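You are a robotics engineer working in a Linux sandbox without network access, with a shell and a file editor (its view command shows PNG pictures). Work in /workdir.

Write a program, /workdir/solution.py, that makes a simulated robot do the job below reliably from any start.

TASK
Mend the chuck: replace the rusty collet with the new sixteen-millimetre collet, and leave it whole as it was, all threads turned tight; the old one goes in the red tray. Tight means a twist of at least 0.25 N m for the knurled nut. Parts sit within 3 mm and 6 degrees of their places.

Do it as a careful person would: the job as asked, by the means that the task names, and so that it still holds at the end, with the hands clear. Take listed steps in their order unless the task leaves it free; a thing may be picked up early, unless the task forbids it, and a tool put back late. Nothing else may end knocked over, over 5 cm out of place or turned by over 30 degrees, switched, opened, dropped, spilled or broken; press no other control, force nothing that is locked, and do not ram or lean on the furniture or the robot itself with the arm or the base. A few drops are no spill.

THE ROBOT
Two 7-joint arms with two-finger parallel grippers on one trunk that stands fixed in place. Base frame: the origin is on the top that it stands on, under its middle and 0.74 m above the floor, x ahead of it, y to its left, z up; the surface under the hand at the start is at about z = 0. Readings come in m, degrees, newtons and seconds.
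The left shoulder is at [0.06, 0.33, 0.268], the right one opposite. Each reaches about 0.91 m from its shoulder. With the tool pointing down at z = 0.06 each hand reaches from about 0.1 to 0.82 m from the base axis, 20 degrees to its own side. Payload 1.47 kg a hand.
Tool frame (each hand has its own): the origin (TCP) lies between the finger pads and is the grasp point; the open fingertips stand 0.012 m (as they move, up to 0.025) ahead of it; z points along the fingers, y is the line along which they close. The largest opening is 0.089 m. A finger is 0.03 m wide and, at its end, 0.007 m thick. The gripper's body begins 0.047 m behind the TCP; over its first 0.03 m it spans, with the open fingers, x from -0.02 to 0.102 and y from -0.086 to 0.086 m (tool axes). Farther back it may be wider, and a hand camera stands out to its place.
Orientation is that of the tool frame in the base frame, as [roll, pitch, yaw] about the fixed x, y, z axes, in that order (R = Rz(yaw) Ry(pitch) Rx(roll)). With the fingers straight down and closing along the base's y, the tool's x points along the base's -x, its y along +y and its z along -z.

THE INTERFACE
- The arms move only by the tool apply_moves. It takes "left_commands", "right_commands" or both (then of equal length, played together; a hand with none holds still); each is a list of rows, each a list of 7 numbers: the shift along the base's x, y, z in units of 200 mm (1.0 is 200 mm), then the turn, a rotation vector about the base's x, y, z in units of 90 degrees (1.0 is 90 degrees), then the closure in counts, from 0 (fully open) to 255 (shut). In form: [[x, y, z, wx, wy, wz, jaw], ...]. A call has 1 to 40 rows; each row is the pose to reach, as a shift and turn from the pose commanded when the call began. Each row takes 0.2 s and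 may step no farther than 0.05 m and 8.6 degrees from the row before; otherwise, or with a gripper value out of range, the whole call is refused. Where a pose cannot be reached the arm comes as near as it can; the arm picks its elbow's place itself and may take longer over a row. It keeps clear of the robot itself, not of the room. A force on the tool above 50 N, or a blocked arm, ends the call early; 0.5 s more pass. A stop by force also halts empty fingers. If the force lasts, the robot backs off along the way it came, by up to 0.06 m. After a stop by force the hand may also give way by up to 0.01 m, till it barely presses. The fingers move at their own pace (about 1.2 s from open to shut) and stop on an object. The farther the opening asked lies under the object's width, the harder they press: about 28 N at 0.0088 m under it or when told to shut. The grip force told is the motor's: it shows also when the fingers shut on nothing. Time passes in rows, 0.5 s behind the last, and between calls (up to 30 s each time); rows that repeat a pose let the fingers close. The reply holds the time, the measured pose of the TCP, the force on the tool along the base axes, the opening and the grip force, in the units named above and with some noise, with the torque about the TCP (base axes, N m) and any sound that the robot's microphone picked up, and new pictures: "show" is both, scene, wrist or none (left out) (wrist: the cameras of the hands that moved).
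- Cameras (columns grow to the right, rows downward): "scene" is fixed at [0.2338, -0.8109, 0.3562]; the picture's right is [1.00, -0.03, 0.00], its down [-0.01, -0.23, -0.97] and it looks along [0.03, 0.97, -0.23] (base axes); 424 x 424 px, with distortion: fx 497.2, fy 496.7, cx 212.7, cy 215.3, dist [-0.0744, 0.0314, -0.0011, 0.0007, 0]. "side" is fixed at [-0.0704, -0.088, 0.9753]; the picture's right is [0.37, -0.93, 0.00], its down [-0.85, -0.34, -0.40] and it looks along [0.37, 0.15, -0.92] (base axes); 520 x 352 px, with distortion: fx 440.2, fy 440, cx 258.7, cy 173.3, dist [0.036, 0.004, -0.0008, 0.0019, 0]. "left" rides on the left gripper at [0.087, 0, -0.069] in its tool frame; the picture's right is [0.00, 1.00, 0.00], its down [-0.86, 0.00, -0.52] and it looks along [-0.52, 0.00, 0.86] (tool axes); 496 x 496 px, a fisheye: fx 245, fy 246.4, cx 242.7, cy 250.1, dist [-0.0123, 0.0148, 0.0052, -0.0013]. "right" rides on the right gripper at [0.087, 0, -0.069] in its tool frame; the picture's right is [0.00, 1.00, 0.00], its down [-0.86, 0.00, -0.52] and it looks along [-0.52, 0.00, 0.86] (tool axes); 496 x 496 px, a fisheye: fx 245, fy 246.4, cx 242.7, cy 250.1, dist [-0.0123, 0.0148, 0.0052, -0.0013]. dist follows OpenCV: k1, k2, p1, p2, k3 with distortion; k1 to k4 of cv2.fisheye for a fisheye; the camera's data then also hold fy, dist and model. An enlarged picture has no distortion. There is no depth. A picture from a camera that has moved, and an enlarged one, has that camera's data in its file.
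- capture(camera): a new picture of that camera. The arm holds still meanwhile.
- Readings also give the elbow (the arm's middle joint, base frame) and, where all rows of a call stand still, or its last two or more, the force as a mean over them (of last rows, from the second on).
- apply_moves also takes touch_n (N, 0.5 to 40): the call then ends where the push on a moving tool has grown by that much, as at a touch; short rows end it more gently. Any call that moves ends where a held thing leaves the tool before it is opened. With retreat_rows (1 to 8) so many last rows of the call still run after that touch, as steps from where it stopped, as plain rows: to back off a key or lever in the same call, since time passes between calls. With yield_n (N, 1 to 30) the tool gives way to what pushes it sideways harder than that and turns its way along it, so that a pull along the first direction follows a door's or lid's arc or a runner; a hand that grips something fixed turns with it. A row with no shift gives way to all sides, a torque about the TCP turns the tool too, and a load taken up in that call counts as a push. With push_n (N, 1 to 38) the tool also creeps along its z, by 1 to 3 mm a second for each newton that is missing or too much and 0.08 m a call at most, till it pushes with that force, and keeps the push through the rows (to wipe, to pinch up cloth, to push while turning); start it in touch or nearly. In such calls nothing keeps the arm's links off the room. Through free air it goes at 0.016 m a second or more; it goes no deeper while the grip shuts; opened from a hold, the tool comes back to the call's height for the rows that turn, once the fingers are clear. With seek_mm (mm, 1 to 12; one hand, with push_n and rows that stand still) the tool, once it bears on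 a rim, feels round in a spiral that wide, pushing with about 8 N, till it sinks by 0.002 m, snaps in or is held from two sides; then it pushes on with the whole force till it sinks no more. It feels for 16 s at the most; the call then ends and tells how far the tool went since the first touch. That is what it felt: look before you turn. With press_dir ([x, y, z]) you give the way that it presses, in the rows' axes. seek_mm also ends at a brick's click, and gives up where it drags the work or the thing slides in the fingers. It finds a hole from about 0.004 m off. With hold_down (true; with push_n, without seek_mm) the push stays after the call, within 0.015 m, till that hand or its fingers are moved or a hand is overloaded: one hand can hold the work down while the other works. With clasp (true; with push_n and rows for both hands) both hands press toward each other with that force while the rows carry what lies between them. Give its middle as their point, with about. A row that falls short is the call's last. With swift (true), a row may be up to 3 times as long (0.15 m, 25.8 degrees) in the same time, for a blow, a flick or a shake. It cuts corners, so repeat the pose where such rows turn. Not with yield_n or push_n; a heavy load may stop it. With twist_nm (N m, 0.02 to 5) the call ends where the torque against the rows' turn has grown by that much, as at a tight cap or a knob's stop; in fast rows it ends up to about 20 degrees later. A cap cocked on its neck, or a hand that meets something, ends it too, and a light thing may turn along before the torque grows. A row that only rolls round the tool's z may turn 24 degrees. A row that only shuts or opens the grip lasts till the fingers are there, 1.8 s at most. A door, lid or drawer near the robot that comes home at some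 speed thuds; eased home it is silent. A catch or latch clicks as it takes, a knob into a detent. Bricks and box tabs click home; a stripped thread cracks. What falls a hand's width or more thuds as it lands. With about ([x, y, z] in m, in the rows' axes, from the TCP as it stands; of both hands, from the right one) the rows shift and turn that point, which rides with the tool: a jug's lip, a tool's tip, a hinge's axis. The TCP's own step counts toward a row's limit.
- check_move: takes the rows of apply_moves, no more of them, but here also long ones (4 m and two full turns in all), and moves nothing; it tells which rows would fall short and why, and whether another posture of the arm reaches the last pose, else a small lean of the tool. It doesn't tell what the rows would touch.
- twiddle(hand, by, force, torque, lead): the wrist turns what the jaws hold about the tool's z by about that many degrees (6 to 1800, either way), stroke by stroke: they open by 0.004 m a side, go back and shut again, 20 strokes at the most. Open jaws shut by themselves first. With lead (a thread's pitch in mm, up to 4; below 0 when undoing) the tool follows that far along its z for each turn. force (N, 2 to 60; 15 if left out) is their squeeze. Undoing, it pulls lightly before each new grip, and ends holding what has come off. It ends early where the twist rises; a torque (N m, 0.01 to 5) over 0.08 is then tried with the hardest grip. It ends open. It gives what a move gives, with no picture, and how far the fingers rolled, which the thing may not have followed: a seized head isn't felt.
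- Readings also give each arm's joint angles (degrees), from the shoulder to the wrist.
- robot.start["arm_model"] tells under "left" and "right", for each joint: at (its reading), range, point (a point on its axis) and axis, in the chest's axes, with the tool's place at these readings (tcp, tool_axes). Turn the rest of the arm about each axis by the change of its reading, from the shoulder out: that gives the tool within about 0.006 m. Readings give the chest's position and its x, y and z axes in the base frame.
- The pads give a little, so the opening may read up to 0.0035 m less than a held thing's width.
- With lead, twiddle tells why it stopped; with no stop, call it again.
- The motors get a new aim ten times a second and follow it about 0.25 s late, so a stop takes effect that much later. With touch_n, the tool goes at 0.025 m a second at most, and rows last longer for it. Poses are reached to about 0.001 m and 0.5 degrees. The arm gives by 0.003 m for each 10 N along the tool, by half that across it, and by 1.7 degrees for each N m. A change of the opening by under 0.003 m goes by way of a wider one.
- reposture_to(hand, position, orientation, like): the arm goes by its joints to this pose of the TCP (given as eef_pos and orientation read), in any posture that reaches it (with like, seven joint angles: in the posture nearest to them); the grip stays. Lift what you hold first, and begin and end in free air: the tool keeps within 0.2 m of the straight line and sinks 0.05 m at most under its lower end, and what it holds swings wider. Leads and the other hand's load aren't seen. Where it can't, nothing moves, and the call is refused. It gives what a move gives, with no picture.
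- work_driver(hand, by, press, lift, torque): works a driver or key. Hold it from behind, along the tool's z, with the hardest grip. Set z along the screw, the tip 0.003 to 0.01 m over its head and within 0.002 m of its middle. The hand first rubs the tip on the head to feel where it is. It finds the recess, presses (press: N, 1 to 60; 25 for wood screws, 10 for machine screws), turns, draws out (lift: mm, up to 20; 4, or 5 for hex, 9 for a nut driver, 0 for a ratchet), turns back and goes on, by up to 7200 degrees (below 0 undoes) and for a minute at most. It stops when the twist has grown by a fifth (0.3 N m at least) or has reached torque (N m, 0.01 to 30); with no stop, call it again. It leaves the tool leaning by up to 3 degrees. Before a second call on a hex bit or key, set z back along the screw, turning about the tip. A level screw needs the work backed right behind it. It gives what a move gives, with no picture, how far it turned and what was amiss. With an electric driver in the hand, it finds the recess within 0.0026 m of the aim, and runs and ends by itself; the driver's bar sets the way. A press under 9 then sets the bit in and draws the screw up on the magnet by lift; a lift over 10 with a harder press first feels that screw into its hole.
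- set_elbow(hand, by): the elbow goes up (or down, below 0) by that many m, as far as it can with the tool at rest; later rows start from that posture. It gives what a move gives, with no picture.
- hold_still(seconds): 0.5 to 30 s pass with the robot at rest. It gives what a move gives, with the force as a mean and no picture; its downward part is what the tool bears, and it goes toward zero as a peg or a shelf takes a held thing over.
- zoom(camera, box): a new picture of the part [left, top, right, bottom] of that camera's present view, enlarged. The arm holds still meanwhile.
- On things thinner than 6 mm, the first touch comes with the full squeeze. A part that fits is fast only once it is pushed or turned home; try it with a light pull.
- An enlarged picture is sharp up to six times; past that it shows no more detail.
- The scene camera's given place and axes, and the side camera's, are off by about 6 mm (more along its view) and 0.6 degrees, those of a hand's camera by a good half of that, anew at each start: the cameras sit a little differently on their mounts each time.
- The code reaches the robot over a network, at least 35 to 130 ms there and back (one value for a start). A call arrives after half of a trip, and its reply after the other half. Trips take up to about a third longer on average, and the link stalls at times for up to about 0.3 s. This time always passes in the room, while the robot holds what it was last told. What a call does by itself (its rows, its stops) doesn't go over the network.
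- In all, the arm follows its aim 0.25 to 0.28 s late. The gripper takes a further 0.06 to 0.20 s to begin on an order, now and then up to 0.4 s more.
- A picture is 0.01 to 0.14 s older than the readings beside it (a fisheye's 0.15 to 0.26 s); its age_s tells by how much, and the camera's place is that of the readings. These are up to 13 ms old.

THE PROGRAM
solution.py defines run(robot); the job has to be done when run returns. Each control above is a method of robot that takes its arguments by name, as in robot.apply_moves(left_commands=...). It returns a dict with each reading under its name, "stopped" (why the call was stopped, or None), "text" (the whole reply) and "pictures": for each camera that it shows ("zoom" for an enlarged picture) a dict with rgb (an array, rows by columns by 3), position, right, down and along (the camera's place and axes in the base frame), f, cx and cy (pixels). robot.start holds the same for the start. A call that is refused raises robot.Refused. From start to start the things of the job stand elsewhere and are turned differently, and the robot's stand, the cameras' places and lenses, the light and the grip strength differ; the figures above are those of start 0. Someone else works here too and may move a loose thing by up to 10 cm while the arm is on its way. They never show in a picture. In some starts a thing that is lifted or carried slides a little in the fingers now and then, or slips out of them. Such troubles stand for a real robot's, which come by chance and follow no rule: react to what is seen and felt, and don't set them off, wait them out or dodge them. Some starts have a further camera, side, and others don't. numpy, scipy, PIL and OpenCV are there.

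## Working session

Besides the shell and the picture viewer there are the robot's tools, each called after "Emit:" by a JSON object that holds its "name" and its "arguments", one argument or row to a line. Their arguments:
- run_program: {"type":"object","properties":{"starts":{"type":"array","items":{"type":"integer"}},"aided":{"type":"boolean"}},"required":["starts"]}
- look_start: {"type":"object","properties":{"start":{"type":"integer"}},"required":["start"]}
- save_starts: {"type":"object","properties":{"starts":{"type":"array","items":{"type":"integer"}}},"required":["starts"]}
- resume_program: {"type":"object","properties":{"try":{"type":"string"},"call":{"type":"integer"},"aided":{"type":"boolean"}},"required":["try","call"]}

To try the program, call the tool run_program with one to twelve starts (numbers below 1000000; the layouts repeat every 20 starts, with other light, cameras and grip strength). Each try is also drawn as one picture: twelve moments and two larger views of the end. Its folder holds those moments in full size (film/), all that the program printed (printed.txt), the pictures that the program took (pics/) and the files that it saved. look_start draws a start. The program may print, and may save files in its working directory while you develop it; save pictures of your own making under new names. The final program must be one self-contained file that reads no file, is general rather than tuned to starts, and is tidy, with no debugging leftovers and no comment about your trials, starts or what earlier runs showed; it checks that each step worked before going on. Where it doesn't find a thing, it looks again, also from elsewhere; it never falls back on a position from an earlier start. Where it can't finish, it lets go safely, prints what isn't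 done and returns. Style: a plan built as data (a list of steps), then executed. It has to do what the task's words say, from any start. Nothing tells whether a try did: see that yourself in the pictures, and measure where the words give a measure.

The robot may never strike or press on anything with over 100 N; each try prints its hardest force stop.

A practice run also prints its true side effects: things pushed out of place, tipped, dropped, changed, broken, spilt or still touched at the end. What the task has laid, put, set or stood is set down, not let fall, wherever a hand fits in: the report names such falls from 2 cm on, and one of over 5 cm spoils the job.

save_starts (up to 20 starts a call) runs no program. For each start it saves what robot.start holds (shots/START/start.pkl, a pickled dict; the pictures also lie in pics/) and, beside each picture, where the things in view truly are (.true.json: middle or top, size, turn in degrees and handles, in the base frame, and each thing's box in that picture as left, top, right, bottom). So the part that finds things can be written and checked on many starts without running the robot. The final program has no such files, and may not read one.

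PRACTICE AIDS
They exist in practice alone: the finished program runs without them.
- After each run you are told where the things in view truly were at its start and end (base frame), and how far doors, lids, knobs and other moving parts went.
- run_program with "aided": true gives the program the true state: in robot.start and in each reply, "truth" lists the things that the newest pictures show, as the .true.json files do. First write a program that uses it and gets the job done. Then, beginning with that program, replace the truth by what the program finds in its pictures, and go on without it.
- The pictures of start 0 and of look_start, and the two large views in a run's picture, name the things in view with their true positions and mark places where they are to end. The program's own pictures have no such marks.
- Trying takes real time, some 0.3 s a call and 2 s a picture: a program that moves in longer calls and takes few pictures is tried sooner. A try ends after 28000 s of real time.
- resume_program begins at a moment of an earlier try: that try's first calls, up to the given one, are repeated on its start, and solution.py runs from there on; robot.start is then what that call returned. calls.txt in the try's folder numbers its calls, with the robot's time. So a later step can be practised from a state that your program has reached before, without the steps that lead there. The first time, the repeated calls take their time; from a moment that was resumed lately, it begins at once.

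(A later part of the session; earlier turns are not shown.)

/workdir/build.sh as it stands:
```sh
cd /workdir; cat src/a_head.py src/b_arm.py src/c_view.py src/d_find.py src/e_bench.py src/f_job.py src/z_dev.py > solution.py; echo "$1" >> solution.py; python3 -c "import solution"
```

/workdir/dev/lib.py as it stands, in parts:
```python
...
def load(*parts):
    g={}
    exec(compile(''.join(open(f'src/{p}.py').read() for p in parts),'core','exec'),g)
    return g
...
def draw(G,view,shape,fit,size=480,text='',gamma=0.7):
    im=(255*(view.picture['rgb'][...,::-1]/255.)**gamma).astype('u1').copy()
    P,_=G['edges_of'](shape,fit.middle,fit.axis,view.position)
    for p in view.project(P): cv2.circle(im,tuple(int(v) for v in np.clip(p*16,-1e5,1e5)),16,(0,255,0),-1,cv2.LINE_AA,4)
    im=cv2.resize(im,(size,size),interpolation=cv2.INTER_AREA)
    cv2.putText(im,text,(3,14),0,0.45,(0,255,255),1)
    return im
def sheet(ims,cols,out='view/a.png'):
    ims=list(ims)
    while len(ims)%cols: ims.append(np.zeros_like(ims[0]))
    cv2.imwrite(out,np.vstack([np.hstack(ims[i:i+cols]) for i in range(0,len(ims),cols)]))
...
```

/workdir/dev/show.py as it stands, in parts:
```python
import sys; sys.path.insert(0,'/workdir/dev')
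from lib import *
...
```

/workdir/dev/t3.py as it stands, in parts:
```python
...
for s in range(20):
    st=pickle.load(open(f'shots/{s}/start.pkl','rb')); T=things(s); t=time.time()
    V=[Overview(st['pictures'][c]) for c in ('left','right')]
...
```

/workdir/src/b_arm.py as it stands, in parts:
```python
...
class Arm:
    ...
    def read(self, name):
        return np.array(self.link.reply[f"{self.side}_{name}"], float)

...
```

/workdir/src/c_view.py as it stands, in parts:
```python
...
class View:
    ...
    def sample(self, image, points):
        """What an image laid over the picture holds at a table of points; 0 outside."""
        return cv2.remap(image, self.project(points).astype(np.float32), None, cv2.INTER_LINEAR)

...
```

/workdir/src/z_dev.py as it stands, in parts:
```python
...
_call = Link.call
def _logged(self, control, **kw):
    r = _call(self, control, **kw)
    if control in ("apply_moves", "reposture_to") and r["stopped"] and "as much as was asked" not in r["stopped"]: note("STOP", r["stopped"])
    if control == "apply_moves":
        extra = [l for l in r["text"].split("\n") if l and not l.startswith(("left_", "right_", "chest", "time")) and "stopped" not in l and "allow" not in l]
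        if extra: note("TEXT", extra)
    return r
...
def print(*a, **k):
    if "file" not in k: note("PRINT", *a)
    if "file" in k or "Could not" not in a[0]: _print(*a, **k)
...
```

```bash
cd /workdir && sed -n 290,530p src/f_job.py
```

```text
        raise Trouble(f"the {part.name} does not stay as it is put")

    def set_aside(self):
        """Set the held part down on bare table, upright if it can be."""
        arm, (part, _, slant) = self.arm, self.hold
        self.bench.mind_clutter(self.bench.chuck)
        for axes in ([UP], resting_axes(part)[1::3]):
            stance = self.planner.best_stance(arm, part, self.planner.spare_places(arm, part, axes), slant)
            if stance:
                return self.put(lambda: [stance.place])
        raise Trouble(f"there is no room for the {part.name}")

    def let_go(self):
        """Get out of a trouble with empty hands."""
        arm = self.arm
        try:
            if self.holds() and not arm.feel(0.012 * UP, 12):
                self.set_aside()
        except Trouble as trouble:
            print(f"Could not set the part aside: {trouble}.")
        for _ in range(3):
            if not self.holds() or arm.feel(-0.12 * UP, 4):
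                break
        if self.hold or arm.pose().point[2] < 0.14:
            self.release()

    # ------------------------------------------------------------ the thread

    def round_nut(self, height, turn):
        """The pose for gripping the nut on the chuck, turned so far from the arm's own direction."""
        middle = self.at_chuck(height).middle
        return NUT_HOLD.pose(Pose(middle, self.arm.outward(middle) + turn, 0), middle)

    def grip_nut(self, height, turn):
        pose = self.round_nut(height, turn)
        self.travel(pose.backed())
        self.reach_for(pose, NUT_HOLD)
        self.close(NUT_HOLD)

    def regrip_nut(self, height, turn):
        """Let the nut go, turn the hand and grip it again."""
        arm, pose = self.arm, self.round_nut(height, turn)
        arm.set_fingers(NUT_HOLD.opening())
        arm.roll(turn - wrap(arm.pose().heading - arm.outward(pose.point)))
        arm.settle(pose)
        self.close(NUT_HOLD)

    def unscrew(self, height):
        """Turn the nut back until a light pull lifts it."""
        arm = self.turning_arm()
        self.grip_nut(height, -STROKE / 2)
        for _ in range(10):
            rise = np.clip(NUT_LOOSE - height, 0, PITCH * STROKE / 360)
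            arm.roll(STROKE, rise)
            note("stroke", arm.read("ft_force"), arm.read("moment")[2], arm.link.reply["stopped"])
            height += rise
            if rise < 0.001 and not arm.feel(0.012 * UP, 7):
                self.hold = NUT_HOLD
                return
            self.regrip_nut(height, -STROKE / 2)
        raise Trouble("the nut does not come off its thread")

    def twist(self):
        return abs(self.arm.read("moment")[2])

    # ------------------------------------------------------------ the steps

    def survey(self):
        for arm in self.arms:
            rise = 0.38 - arm.read("eef_pos")[2]
            if rise > 0:
                arm.play([(z * UP, np.zeros(3)) for z in np.linspace(0, rise, int(rise / 0.04) + 2)[1:]])
        bench = self.bench
        for left, right in ((-15, 30), (-35, 15), (0, 55)):
            self.left.reposture(self.lookout(self.left, left))
            self.right.reposture(self.lookout(self.right, right))
            views = [self.eyes[arm].overview() for arm in self.arms]
            bench.leaflet = bench.leaflet or find_leaflet(views)
            bench.tray = bench.tray or find_tray(views)
            for view in views[::-1]:
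                bench.remember(view)
            for point in find_chuck(views)[:3] if bench.chuck is None else ():
                guess = Place(level(point, NUT_HOME))
                view = self.eyes[min(self.arms, key=lambda arm: apart(arm.pose().point, point))].close_up(guess.middle)
                fit = fit_part(view, NUT, [guess], 0.02)
                note("chuck", "nut", fit, view)
                if fit.score > GOOD_FIT:
                    bench.chuck = level(fit.middle)
                    break
            if bench.chuck is not None and bench.tray and bench.leaflet:
                break
        if bench.chuck is None or not bench.tray:
            raise Trouble("the chuck or the tray is nowhere to be seen")
        self.seen[NUT] = self.seen[OLD_COLLET] = bench.chuck
        bench.mind_clutter(bench.chuck)

    def calibrate(self):
        """Measure the chuck's axis and each camera's mounting error by looking at the nut from three sides."""
        for arm in (self.left, self.right):
            eye, guess = self.eyes[arm], self.at_chuck(NUT_HOME)
            rounds = [[Pose(level(guess.middle, 0.147), arm.outward(guess.middle) + turn, lean)
                       for turn in (spread, 0, -spread)] for lean, spread in ((0, 100), (10, 60), (20, 45))]
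            poses = next((poses for poses in rounds if all(arm.posture(pose) is not None for pose in poses)), None)
            if eye.chuck is not None or not poses:
                continue
            self.take_over(arm, [guess.middle])
            equations, measured = [], []
            for pose in poses:
                self.travel(pose)
                view = eye.close_up(guess.middle)
                fit = fit_freely(view, NUT, fit_part(view, NUT, [guess], 0.018), tilt=False)
                note("calibrate", "nut", fit, view)
                equations.append(np.c_[np.eye(3)[:, :2], -arm.axes()])
                measured.append(fit.middle - NUT_HOME * UP)
            equations, measured = np.vstack(equations), np.hstack(measured)
            solution = np.linalg.lstsq(equations, measured, rcond=None)[0]
            note("calibrated", solution, np.abs(equations @ solution - measured).max())
            if np.abs(equations @ solution - measured).max() > 0.0015:
                raise Trouble("the pictures of the chuck disagree")
            self.bench.chuck = eye.chuck = level(solution)
            eye.error = solution[2:]

    def find_new_collet(self):
        self.find(NEW_COLLET)

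    def take_nut_off(self):
        place = self.find(NUT)
        if self.bench.on_chuck(place.middle):
            self.unscrew(place.middle[2])
            self.set_aside()

    def chuck_is_open(self):
        return self.look_on_chuck(OLD_COLLET)

    def tray_places(self):
        tray = self.bench.tray
        axes = [UP, -UP] + [tilted(OLD_COLLET.lying, tray.yaw + turn) for turn in range(0, 360, 90)]
        return [resting(OLD_COLLET, level(tray.point, TRAY_FLOOR), axis) for axis in axes]

    def scrap_old_collet(self):
        place = self.find(OLD_COLLET)
        if not self.bench.in_tray(place.middle):
            self.bring(OLD_COLLET, place, self.tray_places)

    def old_collet_in_tray(self):
        return self.bench.in_tray(self.find(OLD_COLLET).middle)

    def is_home(self, place, height, slack):
        """Whether a place is upright on the chuck's axis, and at a height within the slack."""
        return (place and apart(place.middle, self.bench.chuck) < 0.0028 and angle_between(place.axis, UP) < 6
                and slack[0] < place.middle[2] - height < slack[1])

    def seat_new_collet(self):
        place = self.find(NEW_COLLET)
        if not self.is_home(place, COLLET_HOME, (-0.005, 0.002)):
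            self.bring(NEW_COLLET, place, lambda: [self.at_chuck(COLLET_HOME)])

    def new_collet_seated(self):
        return self.is_home(self.look_on_chuck(NEW_COLLET), COLLET_HOME, (-0.005, 0.002))

    def put_nut_on(self):
        place = self.find(NUT)
        if not self.bench.on_chuck(place.middle) or angle_between(place.axis, UP) > 20:
            self.bring(NUT, place, lambda: [self.at_chuck(NUT_LOOSE)])
        self.turning_arm()
        self.grip_nut(NUT_LOOSE + 0.001, 0)
        self.regrip_nut(NUT_LOOSE + 0.001, 90)
        self.release()

    def nut_is_on(self):
        return self.is_home(self.look_on_chuck(NUT), NUT_LOOSE, (-0.006, 0.002))

    def screw_nut_tight(self):
        arm, height = self.turning_arm(), self.seen[NUT][2]
        self.grip_nut(height, STROKE / 2)
        for _ in range(10):
            heading, fall = arm.pose().heading, np.clip(height - NUT_HOME, 0, PITCH * STROKE / 360)
            stopped = arm.roll(-STROKE, -fall, 22.5 if height > NUT_HOME + 0.002 else 9, twist_nm=0.12)
            turned = (heading - arm.pose().heading + 20) % 360 - 20
            note("stroke", turned, arm.read("ft_force"), arm.read("moment")[2], stopped)
            height -= fall * turned / STROKE
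            while stopped and turned < STROKE and self.twist() < TIGHT:
                arm.roll(-3)
                turned += 3
                note("twist", arm.read("moment")[2])
            if self.twist() >= TIGHT:
                return self.release()
            self.regrip_nut(height, STROKE / 2)
        raise Trouble("the nut does not get tight")

    def nut_is_home(self):
        return self.is_home(self.look_on_chuck(NUT), NUT_HOME, (-0.003, 0.0022))

    def withdraw(self):
        self.travel(self.lookout(self.arm, self.arm.outward(self.bench.chuck) - 20 * self.arm.sign))


Step = namedtuple("Step", "what act check attempts")

PLAN = (
    Step("find the chuck and the tray", Job.survey, None, 2),
    Step("measure the chuck with both hands' cameras", Job.calibrate, None, 3),
    Step("find the new collet", Job.find_new_collet, None, 2),
    Step("unscrew the nut and set it aside", Job.take_nut_off, Job.chuck_is_open, 4),
    Step("put the rusty collet in the red tray", Job.scrap_old_collet, Job.old_collet_in_tray, 8),
    Step("seat the new collet in the chuck", Job.seat_new_collet, Job.new_collet_seated, 8),
    Step("put the nut on its thread", Job.put_nut_on, Job.nut_is_on, 8),
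    Step("turn the nut tight", Job.screw_nut_tight, Job.nut_is_home, 3),
    Step("take the hands clear", Job.withdraw, None, 2),
)


def carry_out(job, step):
    """Do a step until its check holds; tells whether it did."""
    for _ in range(step.attempts):
        try:
            note("step", step.what)
            step.act(job)
            if step.check is None or step.check(job):
                return True
            print(f"Could not {step.what}: it does not look right.")
        except Trouble as trouble:
            print(f"Could not {step.what}: {trouble}.")
            try:
                job.let_go()
            except Trouble as worse:
                print(f"Could not let go: {worse}.")
    return False


def run(robot):
    job = Job(robot)
    for number, step in enumerate(PLAN):
        if not carry_out(job, step):
            print("Not done: " + "; ".join(step.what for step in PLAN[number:]) + ".")
            return
    print("The chuck is mended.")
```

```bash
cd /workdir && cut -c1-200 runs/024_start7/notes.txt | head -45; ls runs/024_start7; grep -n "" runs/024_start7/calls.txt | sed -n 68,84p | cut -c1-260
```

```text
0.0 r step find the chuck and the tray
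9.4 r chuck nut [ 0.2498 -0.1575  0.083 ] ax [0. 0. 1.] s 0.73 err [-5.2  2.5  0. ] tilt 0
9.4 r step measure the chuck with both hands' cameras
20.5 l calibrate nut [ 0.2596 -0.1591  0.0847] ax [0. 0. 1.] s 0.66 err [4.6 0.9 1.7] tilt 0
25.1 l calibrate nut [ 0.2574 -0.1628  0.0841] ax [0. 0. 1.] s 0.65 err [ 2.4 -2.8  1.1] tilt 0
29.7 l calibrate nut [ 0.2542 -0.1602  0.0843] ax [0. 0. 1.] s 0.63 err [-0.8 -0.2  1.3] tilt 0
29.7 l calibrated [ 0.2569 -0.1601 -0.0027 -0.0005  0.0014] 0.0003
40.9 r calibrate nut [ 0.2565 -0.1658  0.0797] ax [0. 0. 1.] s 0.69 err [ 1.5 -5.8 -3.3] tilt 0
45.4 r calibrate nut [ 0.2495 -0.16    0.0796] ax [0. 0. 1.] s 0.72 err [-5.5 -0.  -3.4] tilt 0
50.3 r calibrate nut [ 0.2564 -0.1544  0.0791] ax [0. 0. 1.] s 0.72 err [ 1.4  5.6 -3.9] tilt 0
50.3 r calibrated [ 0.2554 -0.1601  0.0044  0.0038 -0.0035] 0.0004
50.3 r step find the new collet
56.6 r see new collet [ 0.2594 -0.0588  0.0205] ax [0. 0. 1.] s 0.87 err [-0.6  1.2 -0.5] tilt 0 [ 0.258 -0.058  0.018] 0.024
56.6 r step unscrew the nut and set it aside
65.2 r see nut [ 0.2557 -0.1599  0.0838] ax [0. 0. 1.] s 0.72 err [0.7 0.1 0.8] tilt 0 [ 0.2554 -0.1601  0.083 ] 0.018
80.7 r gap 0.0499 27.5 [-3.8 -0.5  2.5]
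84.4 r stroke [ 0.2  0.8 -2. ] 0.01 None
93.4 r gap 0.0494 27.4 [-0.2 -0.3 -0.1]
96.4 r stroke [-0.5  6.7 -1. ] 0.08 None
104.6 r gap 0.0495 27.5 [-0.2  0.  -1. ]
107.6 r stroke [-4.3  2.3  1.7] -0.04 None
116.0 r gap 0.0497 27.4 [ 0.3 -0.1  0. ]
119.0 r stroke [-2.  -1.   6.9] 0.01 None
128.3 r gap 0.0496 27.5 [-1.6  3.2  0.5]
131.3 r stroke [ 0.7 -0.2  0.3] -0.02 None
140.7 r in hand nut [0.2004 0.0394 0.0515] ax [0.   0.01 1.  ] s 0.50 err [ 0.4 -0.6  0.5] tilt 0 [0.2004 0.0394 0.0517] [-0.0012 -0.0033  1.    ]
146.3 r lower [-0.      0.0014  0.0008] -0.6 [ 0.  -0.1 -1.4]
151.7 r see rusty collet [ 0.2523 -0.1626  0.0675] ax [0.04 0.03 1.  ] s 0.89 err [-2.7 -2.6 -4.5] tilt 0 [ 0.2554 -0.1601  0.083 ] 0.018
151.7 r step put the rusty collet in the red tray
155.2 r see rusty collet [ 0.2532 -0.1626  0.0681] ax [0.03 0.05 1.  ] s 0.91 err [-1.8 -2.6 -3.9] tilt 0 [ 0.2554 -0.1601  0.083 ] 0.018
155.2 r move right [ 0.2538 -0.1621  0.1012] h41 l0 [0.2219 0.2474 0.0245] ax [0. 0. 1.] s 1.00 True
160.8 r STOP stopped in row 5 (left hand): the arm was blocked (forearm on something outside); the commanded pose is now the measured one
160.8 r TEXT ['the left forearm leant on something, up to 60 N', 'hardest press of base, trunk or arm so far: 60 N', 'stops so far: 1']
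160.8 r PRINT Could not put the rusty collet in the red tray: the left arm was stopped: stopped in row 5 (left hand): the arm was blocked (forearm on something outside); the commanded pose is now the 
160.8 r step put the rusty collet in the red tray
162.2 r TEXT ['the left forearm leant on something, up to 17 N', 'hardest press of base, trunk or arm so far: 60 N', 'stops so far: 1']
162.2 r see rusty collet [ 0.2522 -0.1624  0.0678] ax [0.05 0.02 1.  ] s 0.89 err [-2.8 -2.4 -4.2] tilt 0 [ 0.2554 -0.1601  0.083 ] 0.018
162.2 r move right [ 0.2528 -0.1618  0.1012] h41 l0 [0.2219 0.2474 0.0245] ax [0. 0. 1.] s 1.00 True
169.0 r STOP stopped in row 3 (left hand): the arm was blocked (forearm on something outside); the commanded pose is now the measured one
169.0 r TEXT ['the left forearm leant on something, up to 38 N', 'hardest press of base, trunk or arm so far: 60 N', 'stops so far: 2']
169.0 r PRINT Could not put the rusty collet in the red tray: the left arm was stopped: stopped in row 3 (left hand): the arm was blocked (forearm on something outside); the commanded pose is now the 
169.0 r step put the rusty collet in the red tray
170.4 r TEXT ['hardest press of base, trunk or arm so far: 60 N', 'stops so far: 2']
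170.4 r see rusty collet [ 0.2523 -0.1625  0.0678] ax [0.05 0.02 1.  ] s 0.91 err [-2.7 -2.5 -4.2] tilt 0 [ 0.2554 -0.1601  0.083 ] 0.018
170.4 r move right [ 0.2529 -0.162   0.1012] h41 l0 [0.2219 0.2474 0.0245] ax [0. 0. 1.] s 1.00 True
calls.txt
film
film.png
log.pkl
notes.txt
pics
printed.txt
solution.py
68:68 146.3 s apply_moves
69:69 147.5 s apply_moves
70:70 148.9 s apply_moves
71:71 151.7 s apply_moves
72:72 151.8 s zoom
73:73 155.2 s apply_moves
74:74 155.3 s zoom
75:75 160.8 s apply_moves
76:76 162.2 s apply_moves
77:77 162.3 s zoom
78:78 169.0 s apply_moves
79:79 170.4 s apply_moves
80:80 170.5 s zoom
81:81 177.7 s apply_moves
82:82 179.1 s apply_moves
83:83 179.2 s zoom
84:84 186.9 s apply_moves
```

View /workdir/runs/024_start7/film.png

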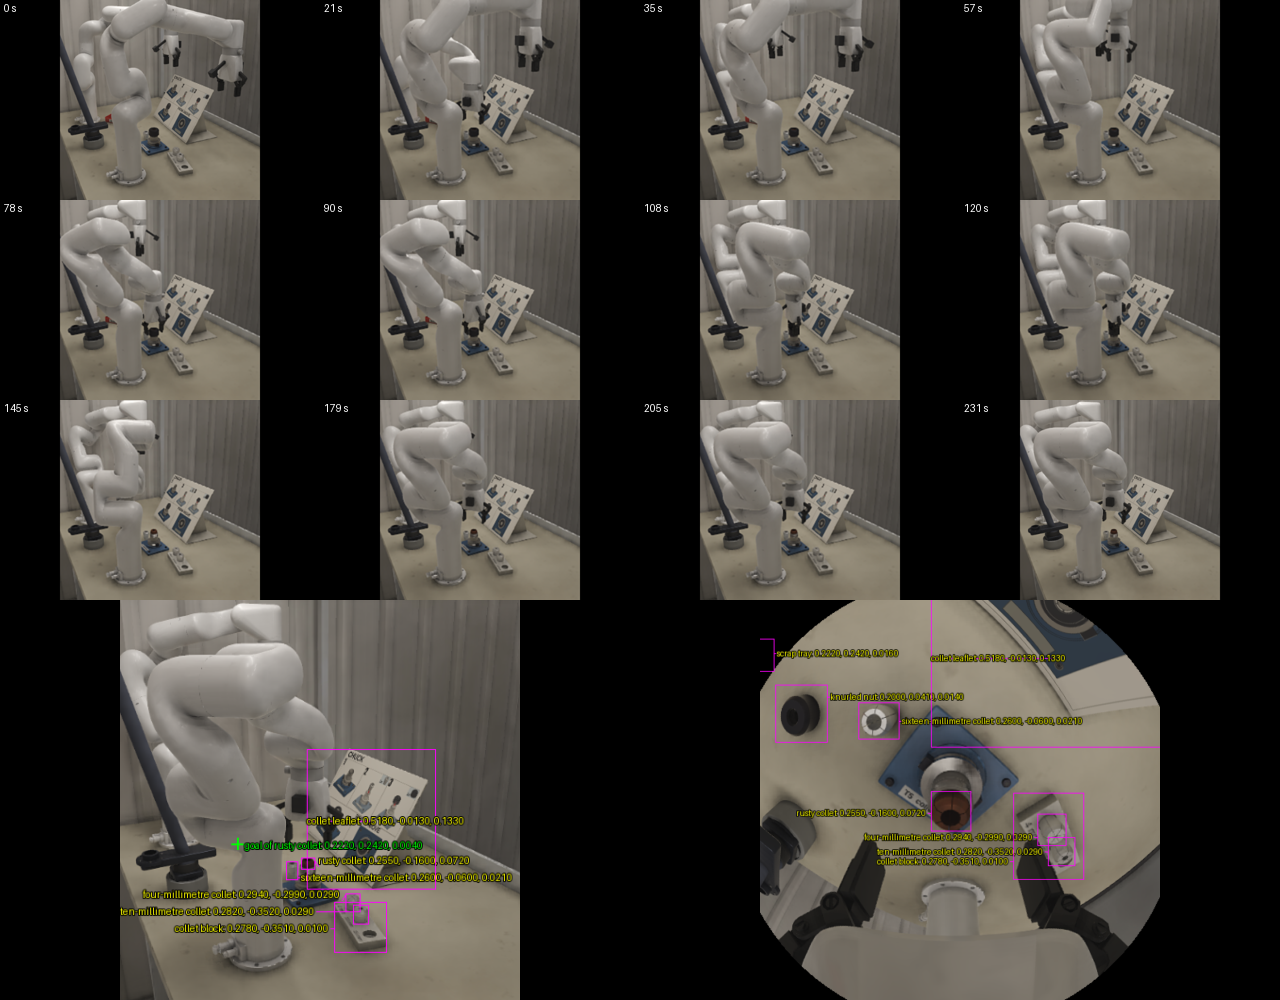

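```bash
cd /workdir && cat dev/lib.py | head -60; ls runs/024_start7/pics | head -20; ls shots/7 shots/7/pics
```

```text
import sys,os,json,pickle,glob,numpy as np,cv2
os.chdir('/workdir')
def load(*parts):
    g={}
    exec(compile(''.join(open(f'src/{p}.py').read() for p in parts),'core','exec'),g)
    return g
def pic(path):
    d=json.load(open(path[:-4]+'.json')); d=d.get('camera',d) if isinstance(d.get('camera'),dict) else d
    d={k:(np.array(v) if isinstance(v,list) else v) for k,v in d.items()}
    d['rgb']=cv2.imread(path)[...,::-1].copy(); return d
def draw(G,view,shape,fit,size=480,text='',gamma=0.7):
    im=(255*(view.picture['rgb'][...,::-1]/255.)**gamma).astype('u1').copy()
    P,_=G['edges_of'](shape,fit.middle,fit.axis,view.position)
    for p in view.project(P): cv2.circle(im,tuple(int(v) for v in np.clip(p*16,-1e5,1e5)),16,(0,255,0),-1,cv2.LINE_AA,4)
    im=cv2.resize(im,(size,size),interpolation=cv2.INTER_AREA)
    cv2.putText(im,text,(3,14),0,0.45,(0,255,255),1)
    return im
def sheet(ims,cols,out='view/a.png'):
    ims=list(ims)
    while len(ims)%cols: ims.append(np.zeros_like(ims[0]))
    cv2.imwrite(out,np.vstack([np.hstack(ims[i:i+cols]) for i in range(0,len(ims),cols)]))
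np.set_printoptions(suppress=True,precision=4,linewidth=200)
000_left.json
000_left.png
000_right.json
000_right.png
000_scene.json
000_scene.png
000_side.json
000_side.png
006_right.json
006_right.png
007_left.json
007_left.png
008_zoom.json
008_zoom.png
013_zoom.json
013_zoom.png
015_zoom.json
015_zoom.png
018_zoom.json
018_zoom.png
shots/7:
pics
start.pkl

shots/7/pics:
000_left.json
000_left.png
000_left.true.json
000_right.json
000_right.png
000_right.true.json
000_scene.json
000_scene.png
000_scene.true.json
000_side.json
000_side.png
000_side.true.json
```

```bash
cd /workdir && cat > dev/t7.py <<'E'
import sys; sys.path.insert(0,'/workdir/dev')
from lib import *
G=load('a_head','b_arm','c_view','d_find')
xs=np.arange(0.9,-0.3,-0.005); ys=np.arange(0.9,-0.1,-0.005)
P=np.stack(np.meshgrid(xs,ys,[0.0],indexing='ij'),-1)[:,:,0]
ims=[]
for s in range(20):
    st=pickle.load(open(f'shots/{s}/start.pkl','rb'))
    v=G['View'](st['pictures']['left'])
    im=v.sample(st['pictures']['left']['rgb'][...,::-1].copy(),P)
    im=(255*(im/255.)**0.7).astype('u1')
    for y in (0.33,0.5,0.6): 
        j=int((0.9-y)/0.005); im[::6,j]=(0,255,0)
    for x in (0.0,0.4,0.6):
        i=int((0.9-x)/0.005); im[i,::6]=(0,255,255)
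    cv2.putText(im,str(s),(3,14),0,0.5,(0,0,255),1)
    ims.append(im)
sheet(ims,7)
E
python3 dev/t7.py
```

```text
(no output)
```

View /workdir/view/a.png

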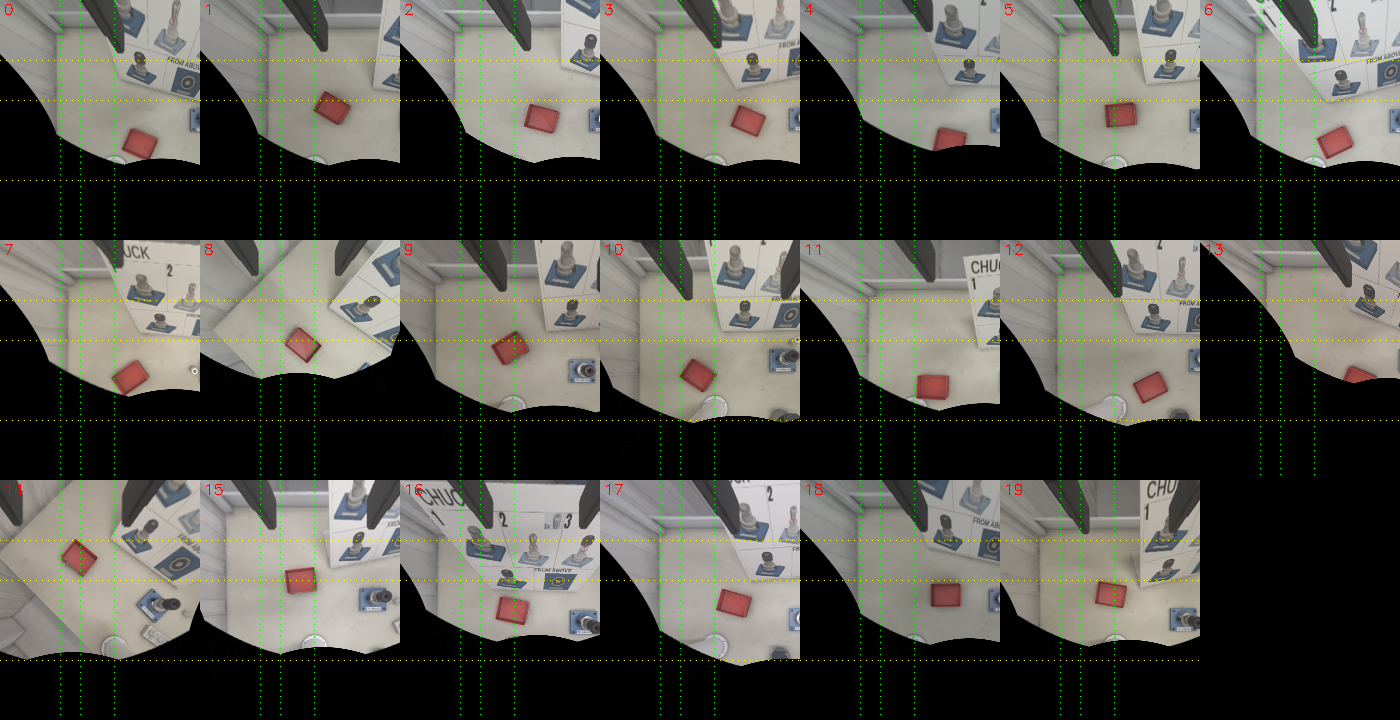

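```bash
cd /workdir && cat > solution.py <<'E'
def run(robot):
    s=robot.start
    for k in ("left_eef_pos","left_orientation","left_joint angles","left_elbow"): print(k,s[k])
    r=robot.capture(camera="scene"); r=robot.capture(camera="side")
E
```

```text
(no output)
```

Emit:
{"name": "resume_program", "arguments": {
  "try": "024_start7",
  "call": 75
}}

```text
start 7: the program ran to its end; ended at 160 s after 2 calls; force stops 0; side effects: none; picture: runs/025_start7/film.png
truly, at the start (base frame, m): sixteen-millimetre collet middle [0.26, -0.06, 0.021], turned 82.0 degrees; knurled nut middle [0.255, -0.16, 0.083], turned -90.0 degrees; rusty collet middle [0.255, -0.16, 0.072], turned -90.0 degrees; red tray top [0.222, 0.242, 0.004], turned -54.0 degrees; collet leaflet middle [0.518, -0.013, 0.133], turned -95.0 degrees; ten-millimetre collet middle [0.282, -0.352, 0.029], turned -86.0 degrees; four-millimetre collet middle [0.294, -0.299, 0.029], turned -103.0 degrees; collet block middle [0.278, -0.351, 0.01], turned -103.0 degrees
truly, at the end (base frame, m): sixteen-millimetre collet middle [0.26, -0.06, 0.021], turned 82.0 degrees; knurled nut middle [0.201, 0.041, 0.014], turned 79.0 degrees; rusty collet middle [0.255, -0.16, 0.072], turned -90.0 degrees; red tray top [0.222, 0.242, 0.004], turned -54.0 degrees; four-millimetre collet middle [0.294, -0.299, 0.029], turned -103.0 degrees; ten-millimetre collet middle [0.282, -0.352, 0.029], turned -86.0 degrees; collet block middle [0.278, -0.351, 0.01], turned -103.0 degrees; collet leaflet middle [0.518, -0.013, 0.133], turned -95.0 degrees; scrap tray middle [0.222, 0.242, 0.016], turned -54.0 degrees
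left_eef_pos [0.3894, 0.2835, 0.4208]
left_orientation [179.5, 0.0, -7.3]
left_joint angles [-99.8, 42.4, 138.4, 107.1, -27.2, 105.1, 31.9]
left_elbow [0.0664, 0.5, 0.5122]
```

```bash
cd /workdir && python3 - <<'E'
s=open('src/z_dev.py').read()
s=s.replace('''    r = _call(self, control, **kw)
''','''    r = _call(self, control, **kw)
    if control in ("apply_moves", "reposture_to"):
        side = "left" if "left_commands" in kw or kw.get("hand") == "left" else "right"
        with open("joints.txt", "a") as f: print(r["time"], side[0], control[:5], np.round(r[side + "_eef_pos"], 3), np.round(r[side + "_orientation"]), np.round(r[side + "_joint angles"]).astype(int), np.round(r[side + "_elbow"], 2), file=f)
''')
open('src/z_dev.py','w').write(s)
E
sh build.sh "PLAN = PLAN[:3]"
```

```text
(no output)
```

Emit:
{"name": "run_program", "arguments": {
  "starts": [7,8],
  "aided": true
}}

```text
start 7: the program ran to its end; ended at 59 s after 26 calls; force stops 0; side effects: none; picture: runs/026_start7/film.png
truly, at the start (base frame, m): sixteen-millimetre collet middle [0.26, -0.06, 0.021], turned 82.0 degrees; knurled nut middle [0.255, -0.16, 0.083], turned -90.0 degrees; rusty collet middle [0.255, -0.16, 0.072], turned -90.0 degrees; red tray top [0.222, 0.242, 0.004], turned -54.0 degrees; collet leaflet middle [0.518, -0.013, 0.133], turned -95.0 degrees; ten-millimetre collet middle [0.282, -0.352, 0.029], turned -86.0 degrees; four-millimetre collet middle [0.294, -0.299, 0.029], turned -103.0 degrees; collet block middle [0.278, -0.351, 0.01], turned -103.0 degrees
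truly, at the end (base frame, m): sixteen-millimetre collet middle [0.26, -0.06, 0.021], turned 82.0 degrees; knurled nut middle [0.255, -0.16, 0.083], turned -90.0 degrees; rusty collet middle [0.255, -0.16, 0.072], turned -90.0 degrees; red tray top [0.222, 0.242, 0.004], turned -54.0 degrees; collet leaflet middle [0.518, -0.013, 0.133], turned -95.0 degrees; four-millimetre collet middle [0.294, -0.299, 0.029], turned -103.0 degrees; scrap tray middle [0.222, 0.242, 0.016], turned -54.0 degrees
The chuck is mended.

start 8: the program ran to its end; ended at 55 s after 25 calls; force stops 0; side effects: none; picture: runs/026_start8/film.png
truly, at the start (base frame, m): sixteen-millimetre collet middle [0.05, -0.209, 0.021], turned 44.0 degrees; knurled nut middle [0.209, 0.06, 0.083], turned -135.0 degrees; rusty collet middle [0.209, 0.06, 0.072], turned -135.0 degrees; red tray top [0.378, 0.389, 0.004], turned -130.0 degrees; collet leaflet middle [0.522, 0.037, 0.133], turned -125.0 degrees; scrap tray middle [0.378, 0.389, 0.016], turned -130.0 degrees; four-millimetre collet middle [0.192, -0.065, 0.029], turned -110.0 degrees
truly, at the end (base frame, m): sixteen-millimetre collet middle [0.05, -0.209, 0.021], turned 44.0 degrees; knurled nut middle [0.209, 0.06, 0.083], turned -135.0 degrees; rusty collet middle [0.209, 0.06, 0.072], turned -135.0 degrees; red tray top [0.378, 0.389, 0.004], turned -130.0 degrees; four-millimetre collet middle [0.192, -0.065, 0.029], turned -110.0 degrees; ten-millimetre collet middle [0.173, -0.116, 0.029], turned -93.0 degrees; collet leaflet middle [0.522, 0.037, 0.133], turned -125.0 degrees; collet block middle [0.17, -0.114, 0.01], turned -110.0 degrees; scrap tray middle [0.378, 0.389, 0.016], turned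 -130.0 degrees
The chuck is mended.
```

```bash
cd /workdir && cat runs/026_start7/joints.txt runs/026_start8/joints.txt
```

```text
1.1 r apply [ 0.486 -0.394  0.379] [ 180.    0. -180.] [-58 -12  43 101   8  88 164] [ 0.07 -0.29  0.56]
1.9 l apply [0.462 0.03  0.381] [-180.    0. -180.] [  26    6   11   85   -1   89 -142] [0.13 0.29 0.56]
5.5 l repos [0.379 0.245 0.419] [180.   0. -15.] [ 14 -26   1 110   0  96   0] [-0.02  0.35  0.56]
9.5 r repos [ 0.346 -0.165  0.42 ] [180.   0.  30.] [ 29 -25   1 110   0  96   0] [-0.01 -0.37  0.56]
16.9 r apply [ 0.388 -0.374  0.42 ] [-180.    0.   -8.] [ 12 -26 -14 110  -6  96   7] [-0.02 -0.36  0.55]
21.2 l apply [ 0.248 -0.16   0.149] [-180.    0.   31.] [ 37  18  34 111 -12  55 109] [0.15 0.23 0.53]
25.8 l apply [ 0.252 -0.154  0.146] [180.   0. -69.] [ 24  22  48 112 -19  55  13] [0.17 0.24 0.53]
30.7 l apply [ 0.25  -0.158  0.146] [-180.   -0. -169.] [ 11  32  67 111 -34  60 -77] [0.22 0.25 0.51]
36.0 l apply [0.28  0.083 0.42 ] [180.  -0. -48.] [-78  34 146 109 -18 100  21] [0.11 0.45 0.54]
40.8 r apply [ 0.263 -0.167  0.161] [180.  -0. 133.] [ 56 -41 -17 162 -13  58 -84] [-0.02 -0.47  0.52]
42.0 r apply [ 0.257 -0.159  0.148] [180.  -0. 141.] [ 58 -40 -18 163 -14  55 -89] [-0.01 -0.46  0.53]
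46.9 r apply [ 0.259 -0.16   0.146] [-180.    0.   41.] [ 37 -38   3 164   3  54  -3] [-0.05 -0.41  0.53]
51.5 r apply [ 0.256 -0.161  0.147] [180.  -0. -59.] [ 17 -41  24 163  19  57  84] [-0.1  -0.36  0.52]
54.1 l apply [0.332 0.148 0.421] [180.   0. -33.] [-86  37 143 108 -22 102  26] [0.1  0.47 0.53]
58.2 r apply [ 0.309 -0.114  0.419] [180.   0.  41.] [ 36 -26   4 110   2  96  -2] [-0.01 -0.37  0.56]
0.9 r apply [ 0.506 -0.057  0.379] [-180.    0. -180.] [  11   11   25   79   -5   90 -145] [ 0.16 -0.29  0.55]
2.1 l apply [0.5   0.412 0.38 ] [ 180.    0. -180.] [-33  -6  21  98   2  88 168] [0.09 0.32 0.57]
6.2 l repos [0.379 0.245 0.42 ] [-180.   -0.  -15.] [ 14 -26   0 110   0  96   0] [-0.02  0.35  0.56]
9.8 r repos [ 0.345 -0.165  0.42 ] [-180.   -0.   30.] [ 29 -26   1 110   0  96   0] [-0.01 -0.37  0.55]
18.0 l apply [0.212 0.06  0.149] [180.  -0.  39.] [ 19 -34  42 154  26  55  79] [-0.07  0.34  0.53]
22.7 l apply [0.213 0.058 0.145] [180.  -0. -60.] [ 38 -27  23 155  13  50 -10] [-0.02  0.37  0.55]
27.4 l apply [0.213 0.058 0.147] [-180.    0. -161.] [  56  -25    5  155    3   50 -102] [0.01 0.39 0.56]
33.0 l apply [0.373 0.228 0.406] [-180.    0.  -23.] [ 14 -26   3 113   1  94  -6] [-0.02  0.35  0.55]
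34.2 l apply [0.377 0.239 0.421] [180.  -0. -16.] [ 12 -26   3 110   1  96  -2] [-0.02  0.34  0.55]
39.0 r apply [0.21  0.058 0.147] [180.   0. 169.] [  60   -4    9  136    1   48 -100] [ 0.07 -0.3   0.56]
40.0 r apply [0.21  0.058 0.147] [180.   0. 169.] [  60   -4    9  136    1   48 -100] [ 0.07 -0.3   0.56]
44.8 r apply [0.212 0.06  0.148] [-180.    0.   69.] [ 55  -4  14 135   2  49  -2] [ 0.07 -0.3   0.57]
49.4 r apply [0.21  0.058 0.146] [-180.   -0.  -31.] [ 50  -4  19 136   2  48  99] [ 0.07 -0.3   0.56]
54.1 r apply [ 0.179 -0.023  0.419] [180.   0.  69.] [ 67 -26   2 110   0  96  -1] [ 0.03 -0.4   0.55]
```

```bash
cd /workdir && cat > dev/show.py <<'E'
import sys; sys.path.insert(0,'/workdir/dev')
from lib import *
G=load('a_head','b_arm','c_view','d_find','e_bench')
PARTS={'nut':G['NUT'],'new collet':G['NEW_COLLET'],'rusty collet':G['OLD_COLLET']}
TRUE={"nut": "knurled nut", "new collet": "sixteen-millimetre collet", "rusty collet": "rusty collet"}
def log(run):
    out=[]
    with open(f'runs/{run}/log.pkl','rb') as f:
        while True:
            try: out.append(pickle.load(f))
            except EOFError: return out
def entry(run,t): return min(log(run),key=lambda e:abs(e['time']-t))
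def view_of(e):
    v=G['View'](e['pic']); v.position=e['position']; return v
def im(e,fit=None,size=400):
    fit=fit or G['Place'](*e['fit'])
    return draw(G,view_of(e),PARTS[e['name']],fit,size,f"{e['time']} {e['tag']} {e['name']} {fit.score:.2f}")
if __name__=='__main__':
    ims=[]
    for a in sys.argv[1:]:
        if '_' in a: L=log(a)
        else: 
            t=float(a); best=min(abs(e['time']-t) for e in L)
            ims+=[im(e) for e in L if abs(e['time']-t)==best]
    sheet(ims,min(len(ims),4))
E
python3 dev/show.py 024_start7 151.7 155.2 65.2 140.7; grep -E "see|hand|lower" runs/024_start6/notes.txt | cut -c1-110
```

```text
9.3 r step measure the chuck with both hands' cameras
53.9 r see new collet [ 0.159  -0.139   0.0205] ax [0. 0. 1.] s 0.89 err [-2.  -2.  -0.5] tilt 0 [ 0.162 -0.13
62.6 r see nut [ 0.3053 -0.1103  0.0833] ax [0. 0. 1.] s 0.72 err [ 0.3 -0.3  0.3] tilt 0 [ 0.3053 -0.1103  0.
135.7 r in hand nut [0.3007 0.0605 0.055 ] ax [0. 0. 1.] s 0.45 err [0.7 0.5 1. ] tilt 1 [0.3007 0.0604 0.054 
141.3 r lower [ 0.0002 -0.0001  0.0019] -0.3 [ 0.1 -0.7 -0.9]
146.5 r see rusty collet [ 0.3034 -0.1129  0.0686] ax [0.03 0.05 1.  ] s 0.97 err [-1.6 -2.9 -3.4] tilt 0 [ 0.
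150.4 r see rusty collet [ 0.3031 -0.1121  0.0683] ax [0.04 0.01 1.  ] s 0.97 err [-1.9 -2.1 -3.7] tilt 0 [ 0.
157.7 r see rusty collet [ 0.3018 -0.1131  0.0677] ax [0.05 0.02 1.  ] s 0.92 err [-3.2 -3.1 -4.3] tilt 0 [ 0.
172.7 r in hand rusty collet [0.1981 0.2167 0.0661] ax [-0. -0.  1.] s 0.92 err [ 0.1 -0.3 -0.9] tilt 1 [0.193
179.2 r lower [-0.0002  0.0004 -0.0004] 6.9 [ 0.6 -0.4  0.3]
189.3 l see rusty collet [0.1941 0.2163 0.0245] ax [0. 0. 1.] s 1.03 err [ 0.1 -1.7 -0.5] tilt 0 [0.1944 0.218
199.4 r see new collet [ 0.1596 -0.1393  0.0205] ax [0. 0. 1.] s 0.87 err [-1.4 -2.3 -0.5] tilt 0 [ 0.159 -0.1
214.7 r see new collet [ 0.1617 -0.1372  0.0205] ax [0. 0. 1.] s 0.97 err [ 0.7 -0.2 -0.5] tilt 0 [ 0.1596 -0.
231.5 r in hand new collet [ 0.303  -0.1158  0.1096] ax [0. 0. 1.] s 0.49 err [-2.  -1.8 -2.4] tilt 0 [ 0.3058
238.1 r lower [-0.0006 -0.      0.0008] 7.0 [-2.2 -2.1 -2. ]
242.2 r see new collet [ 0.3032 -0.1114  0.0703] ax [ 0.05 -0.01  1.  ] s 0.97 err [-0.8 -1.4 -1.7] tilt 0 [ 0
249.4 r see nut [0.2981 0.0576 0.0135] ax [0. 0. 1.] s 0.81 err [-1.9 -1.4 -0.5] tilt 0 [0.3002 0.0599 0.018 ]
261.8 r see nut [0.3002 0.0579 0.0135] ax [0. 0. 1.] s 0.63 err [ 0.2 -1.1 -0.5] tilt 0 [0.2981 0.0576 0.0135]
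278.5 r in hand nut [ 0.3047 -0.1124  0.1258] ax [-0.  0.  1.] s 0.49 err [-0.3  0.6  0.8] tilt 0 [ 0.3042 -0.
284.3 r lower [0.0001 0.0008 0.0013] 0.6 [ 0.   0.1 -2.5]
305.8 r see nut [ 0.3053 -0.1099  0.0873] ax [0. 0. 1.] s 0.69 err [0.3 0.1 0.3] tilt 0 [ 0.3053 -0.1103  0.08
364.3 r STOP stopped in row 2 (right hand): the torque grew by the amount asked; the commanded pose is now the
371.7 r see nut [ 0.3054 -0.1101  0.0824] ax [0. 0. 1.] s 0.71 err [ 0.4 -0.1  0.4] tilt 0 [ 0.3053 -0.1103  0
371.7 r step take the hands clear
```

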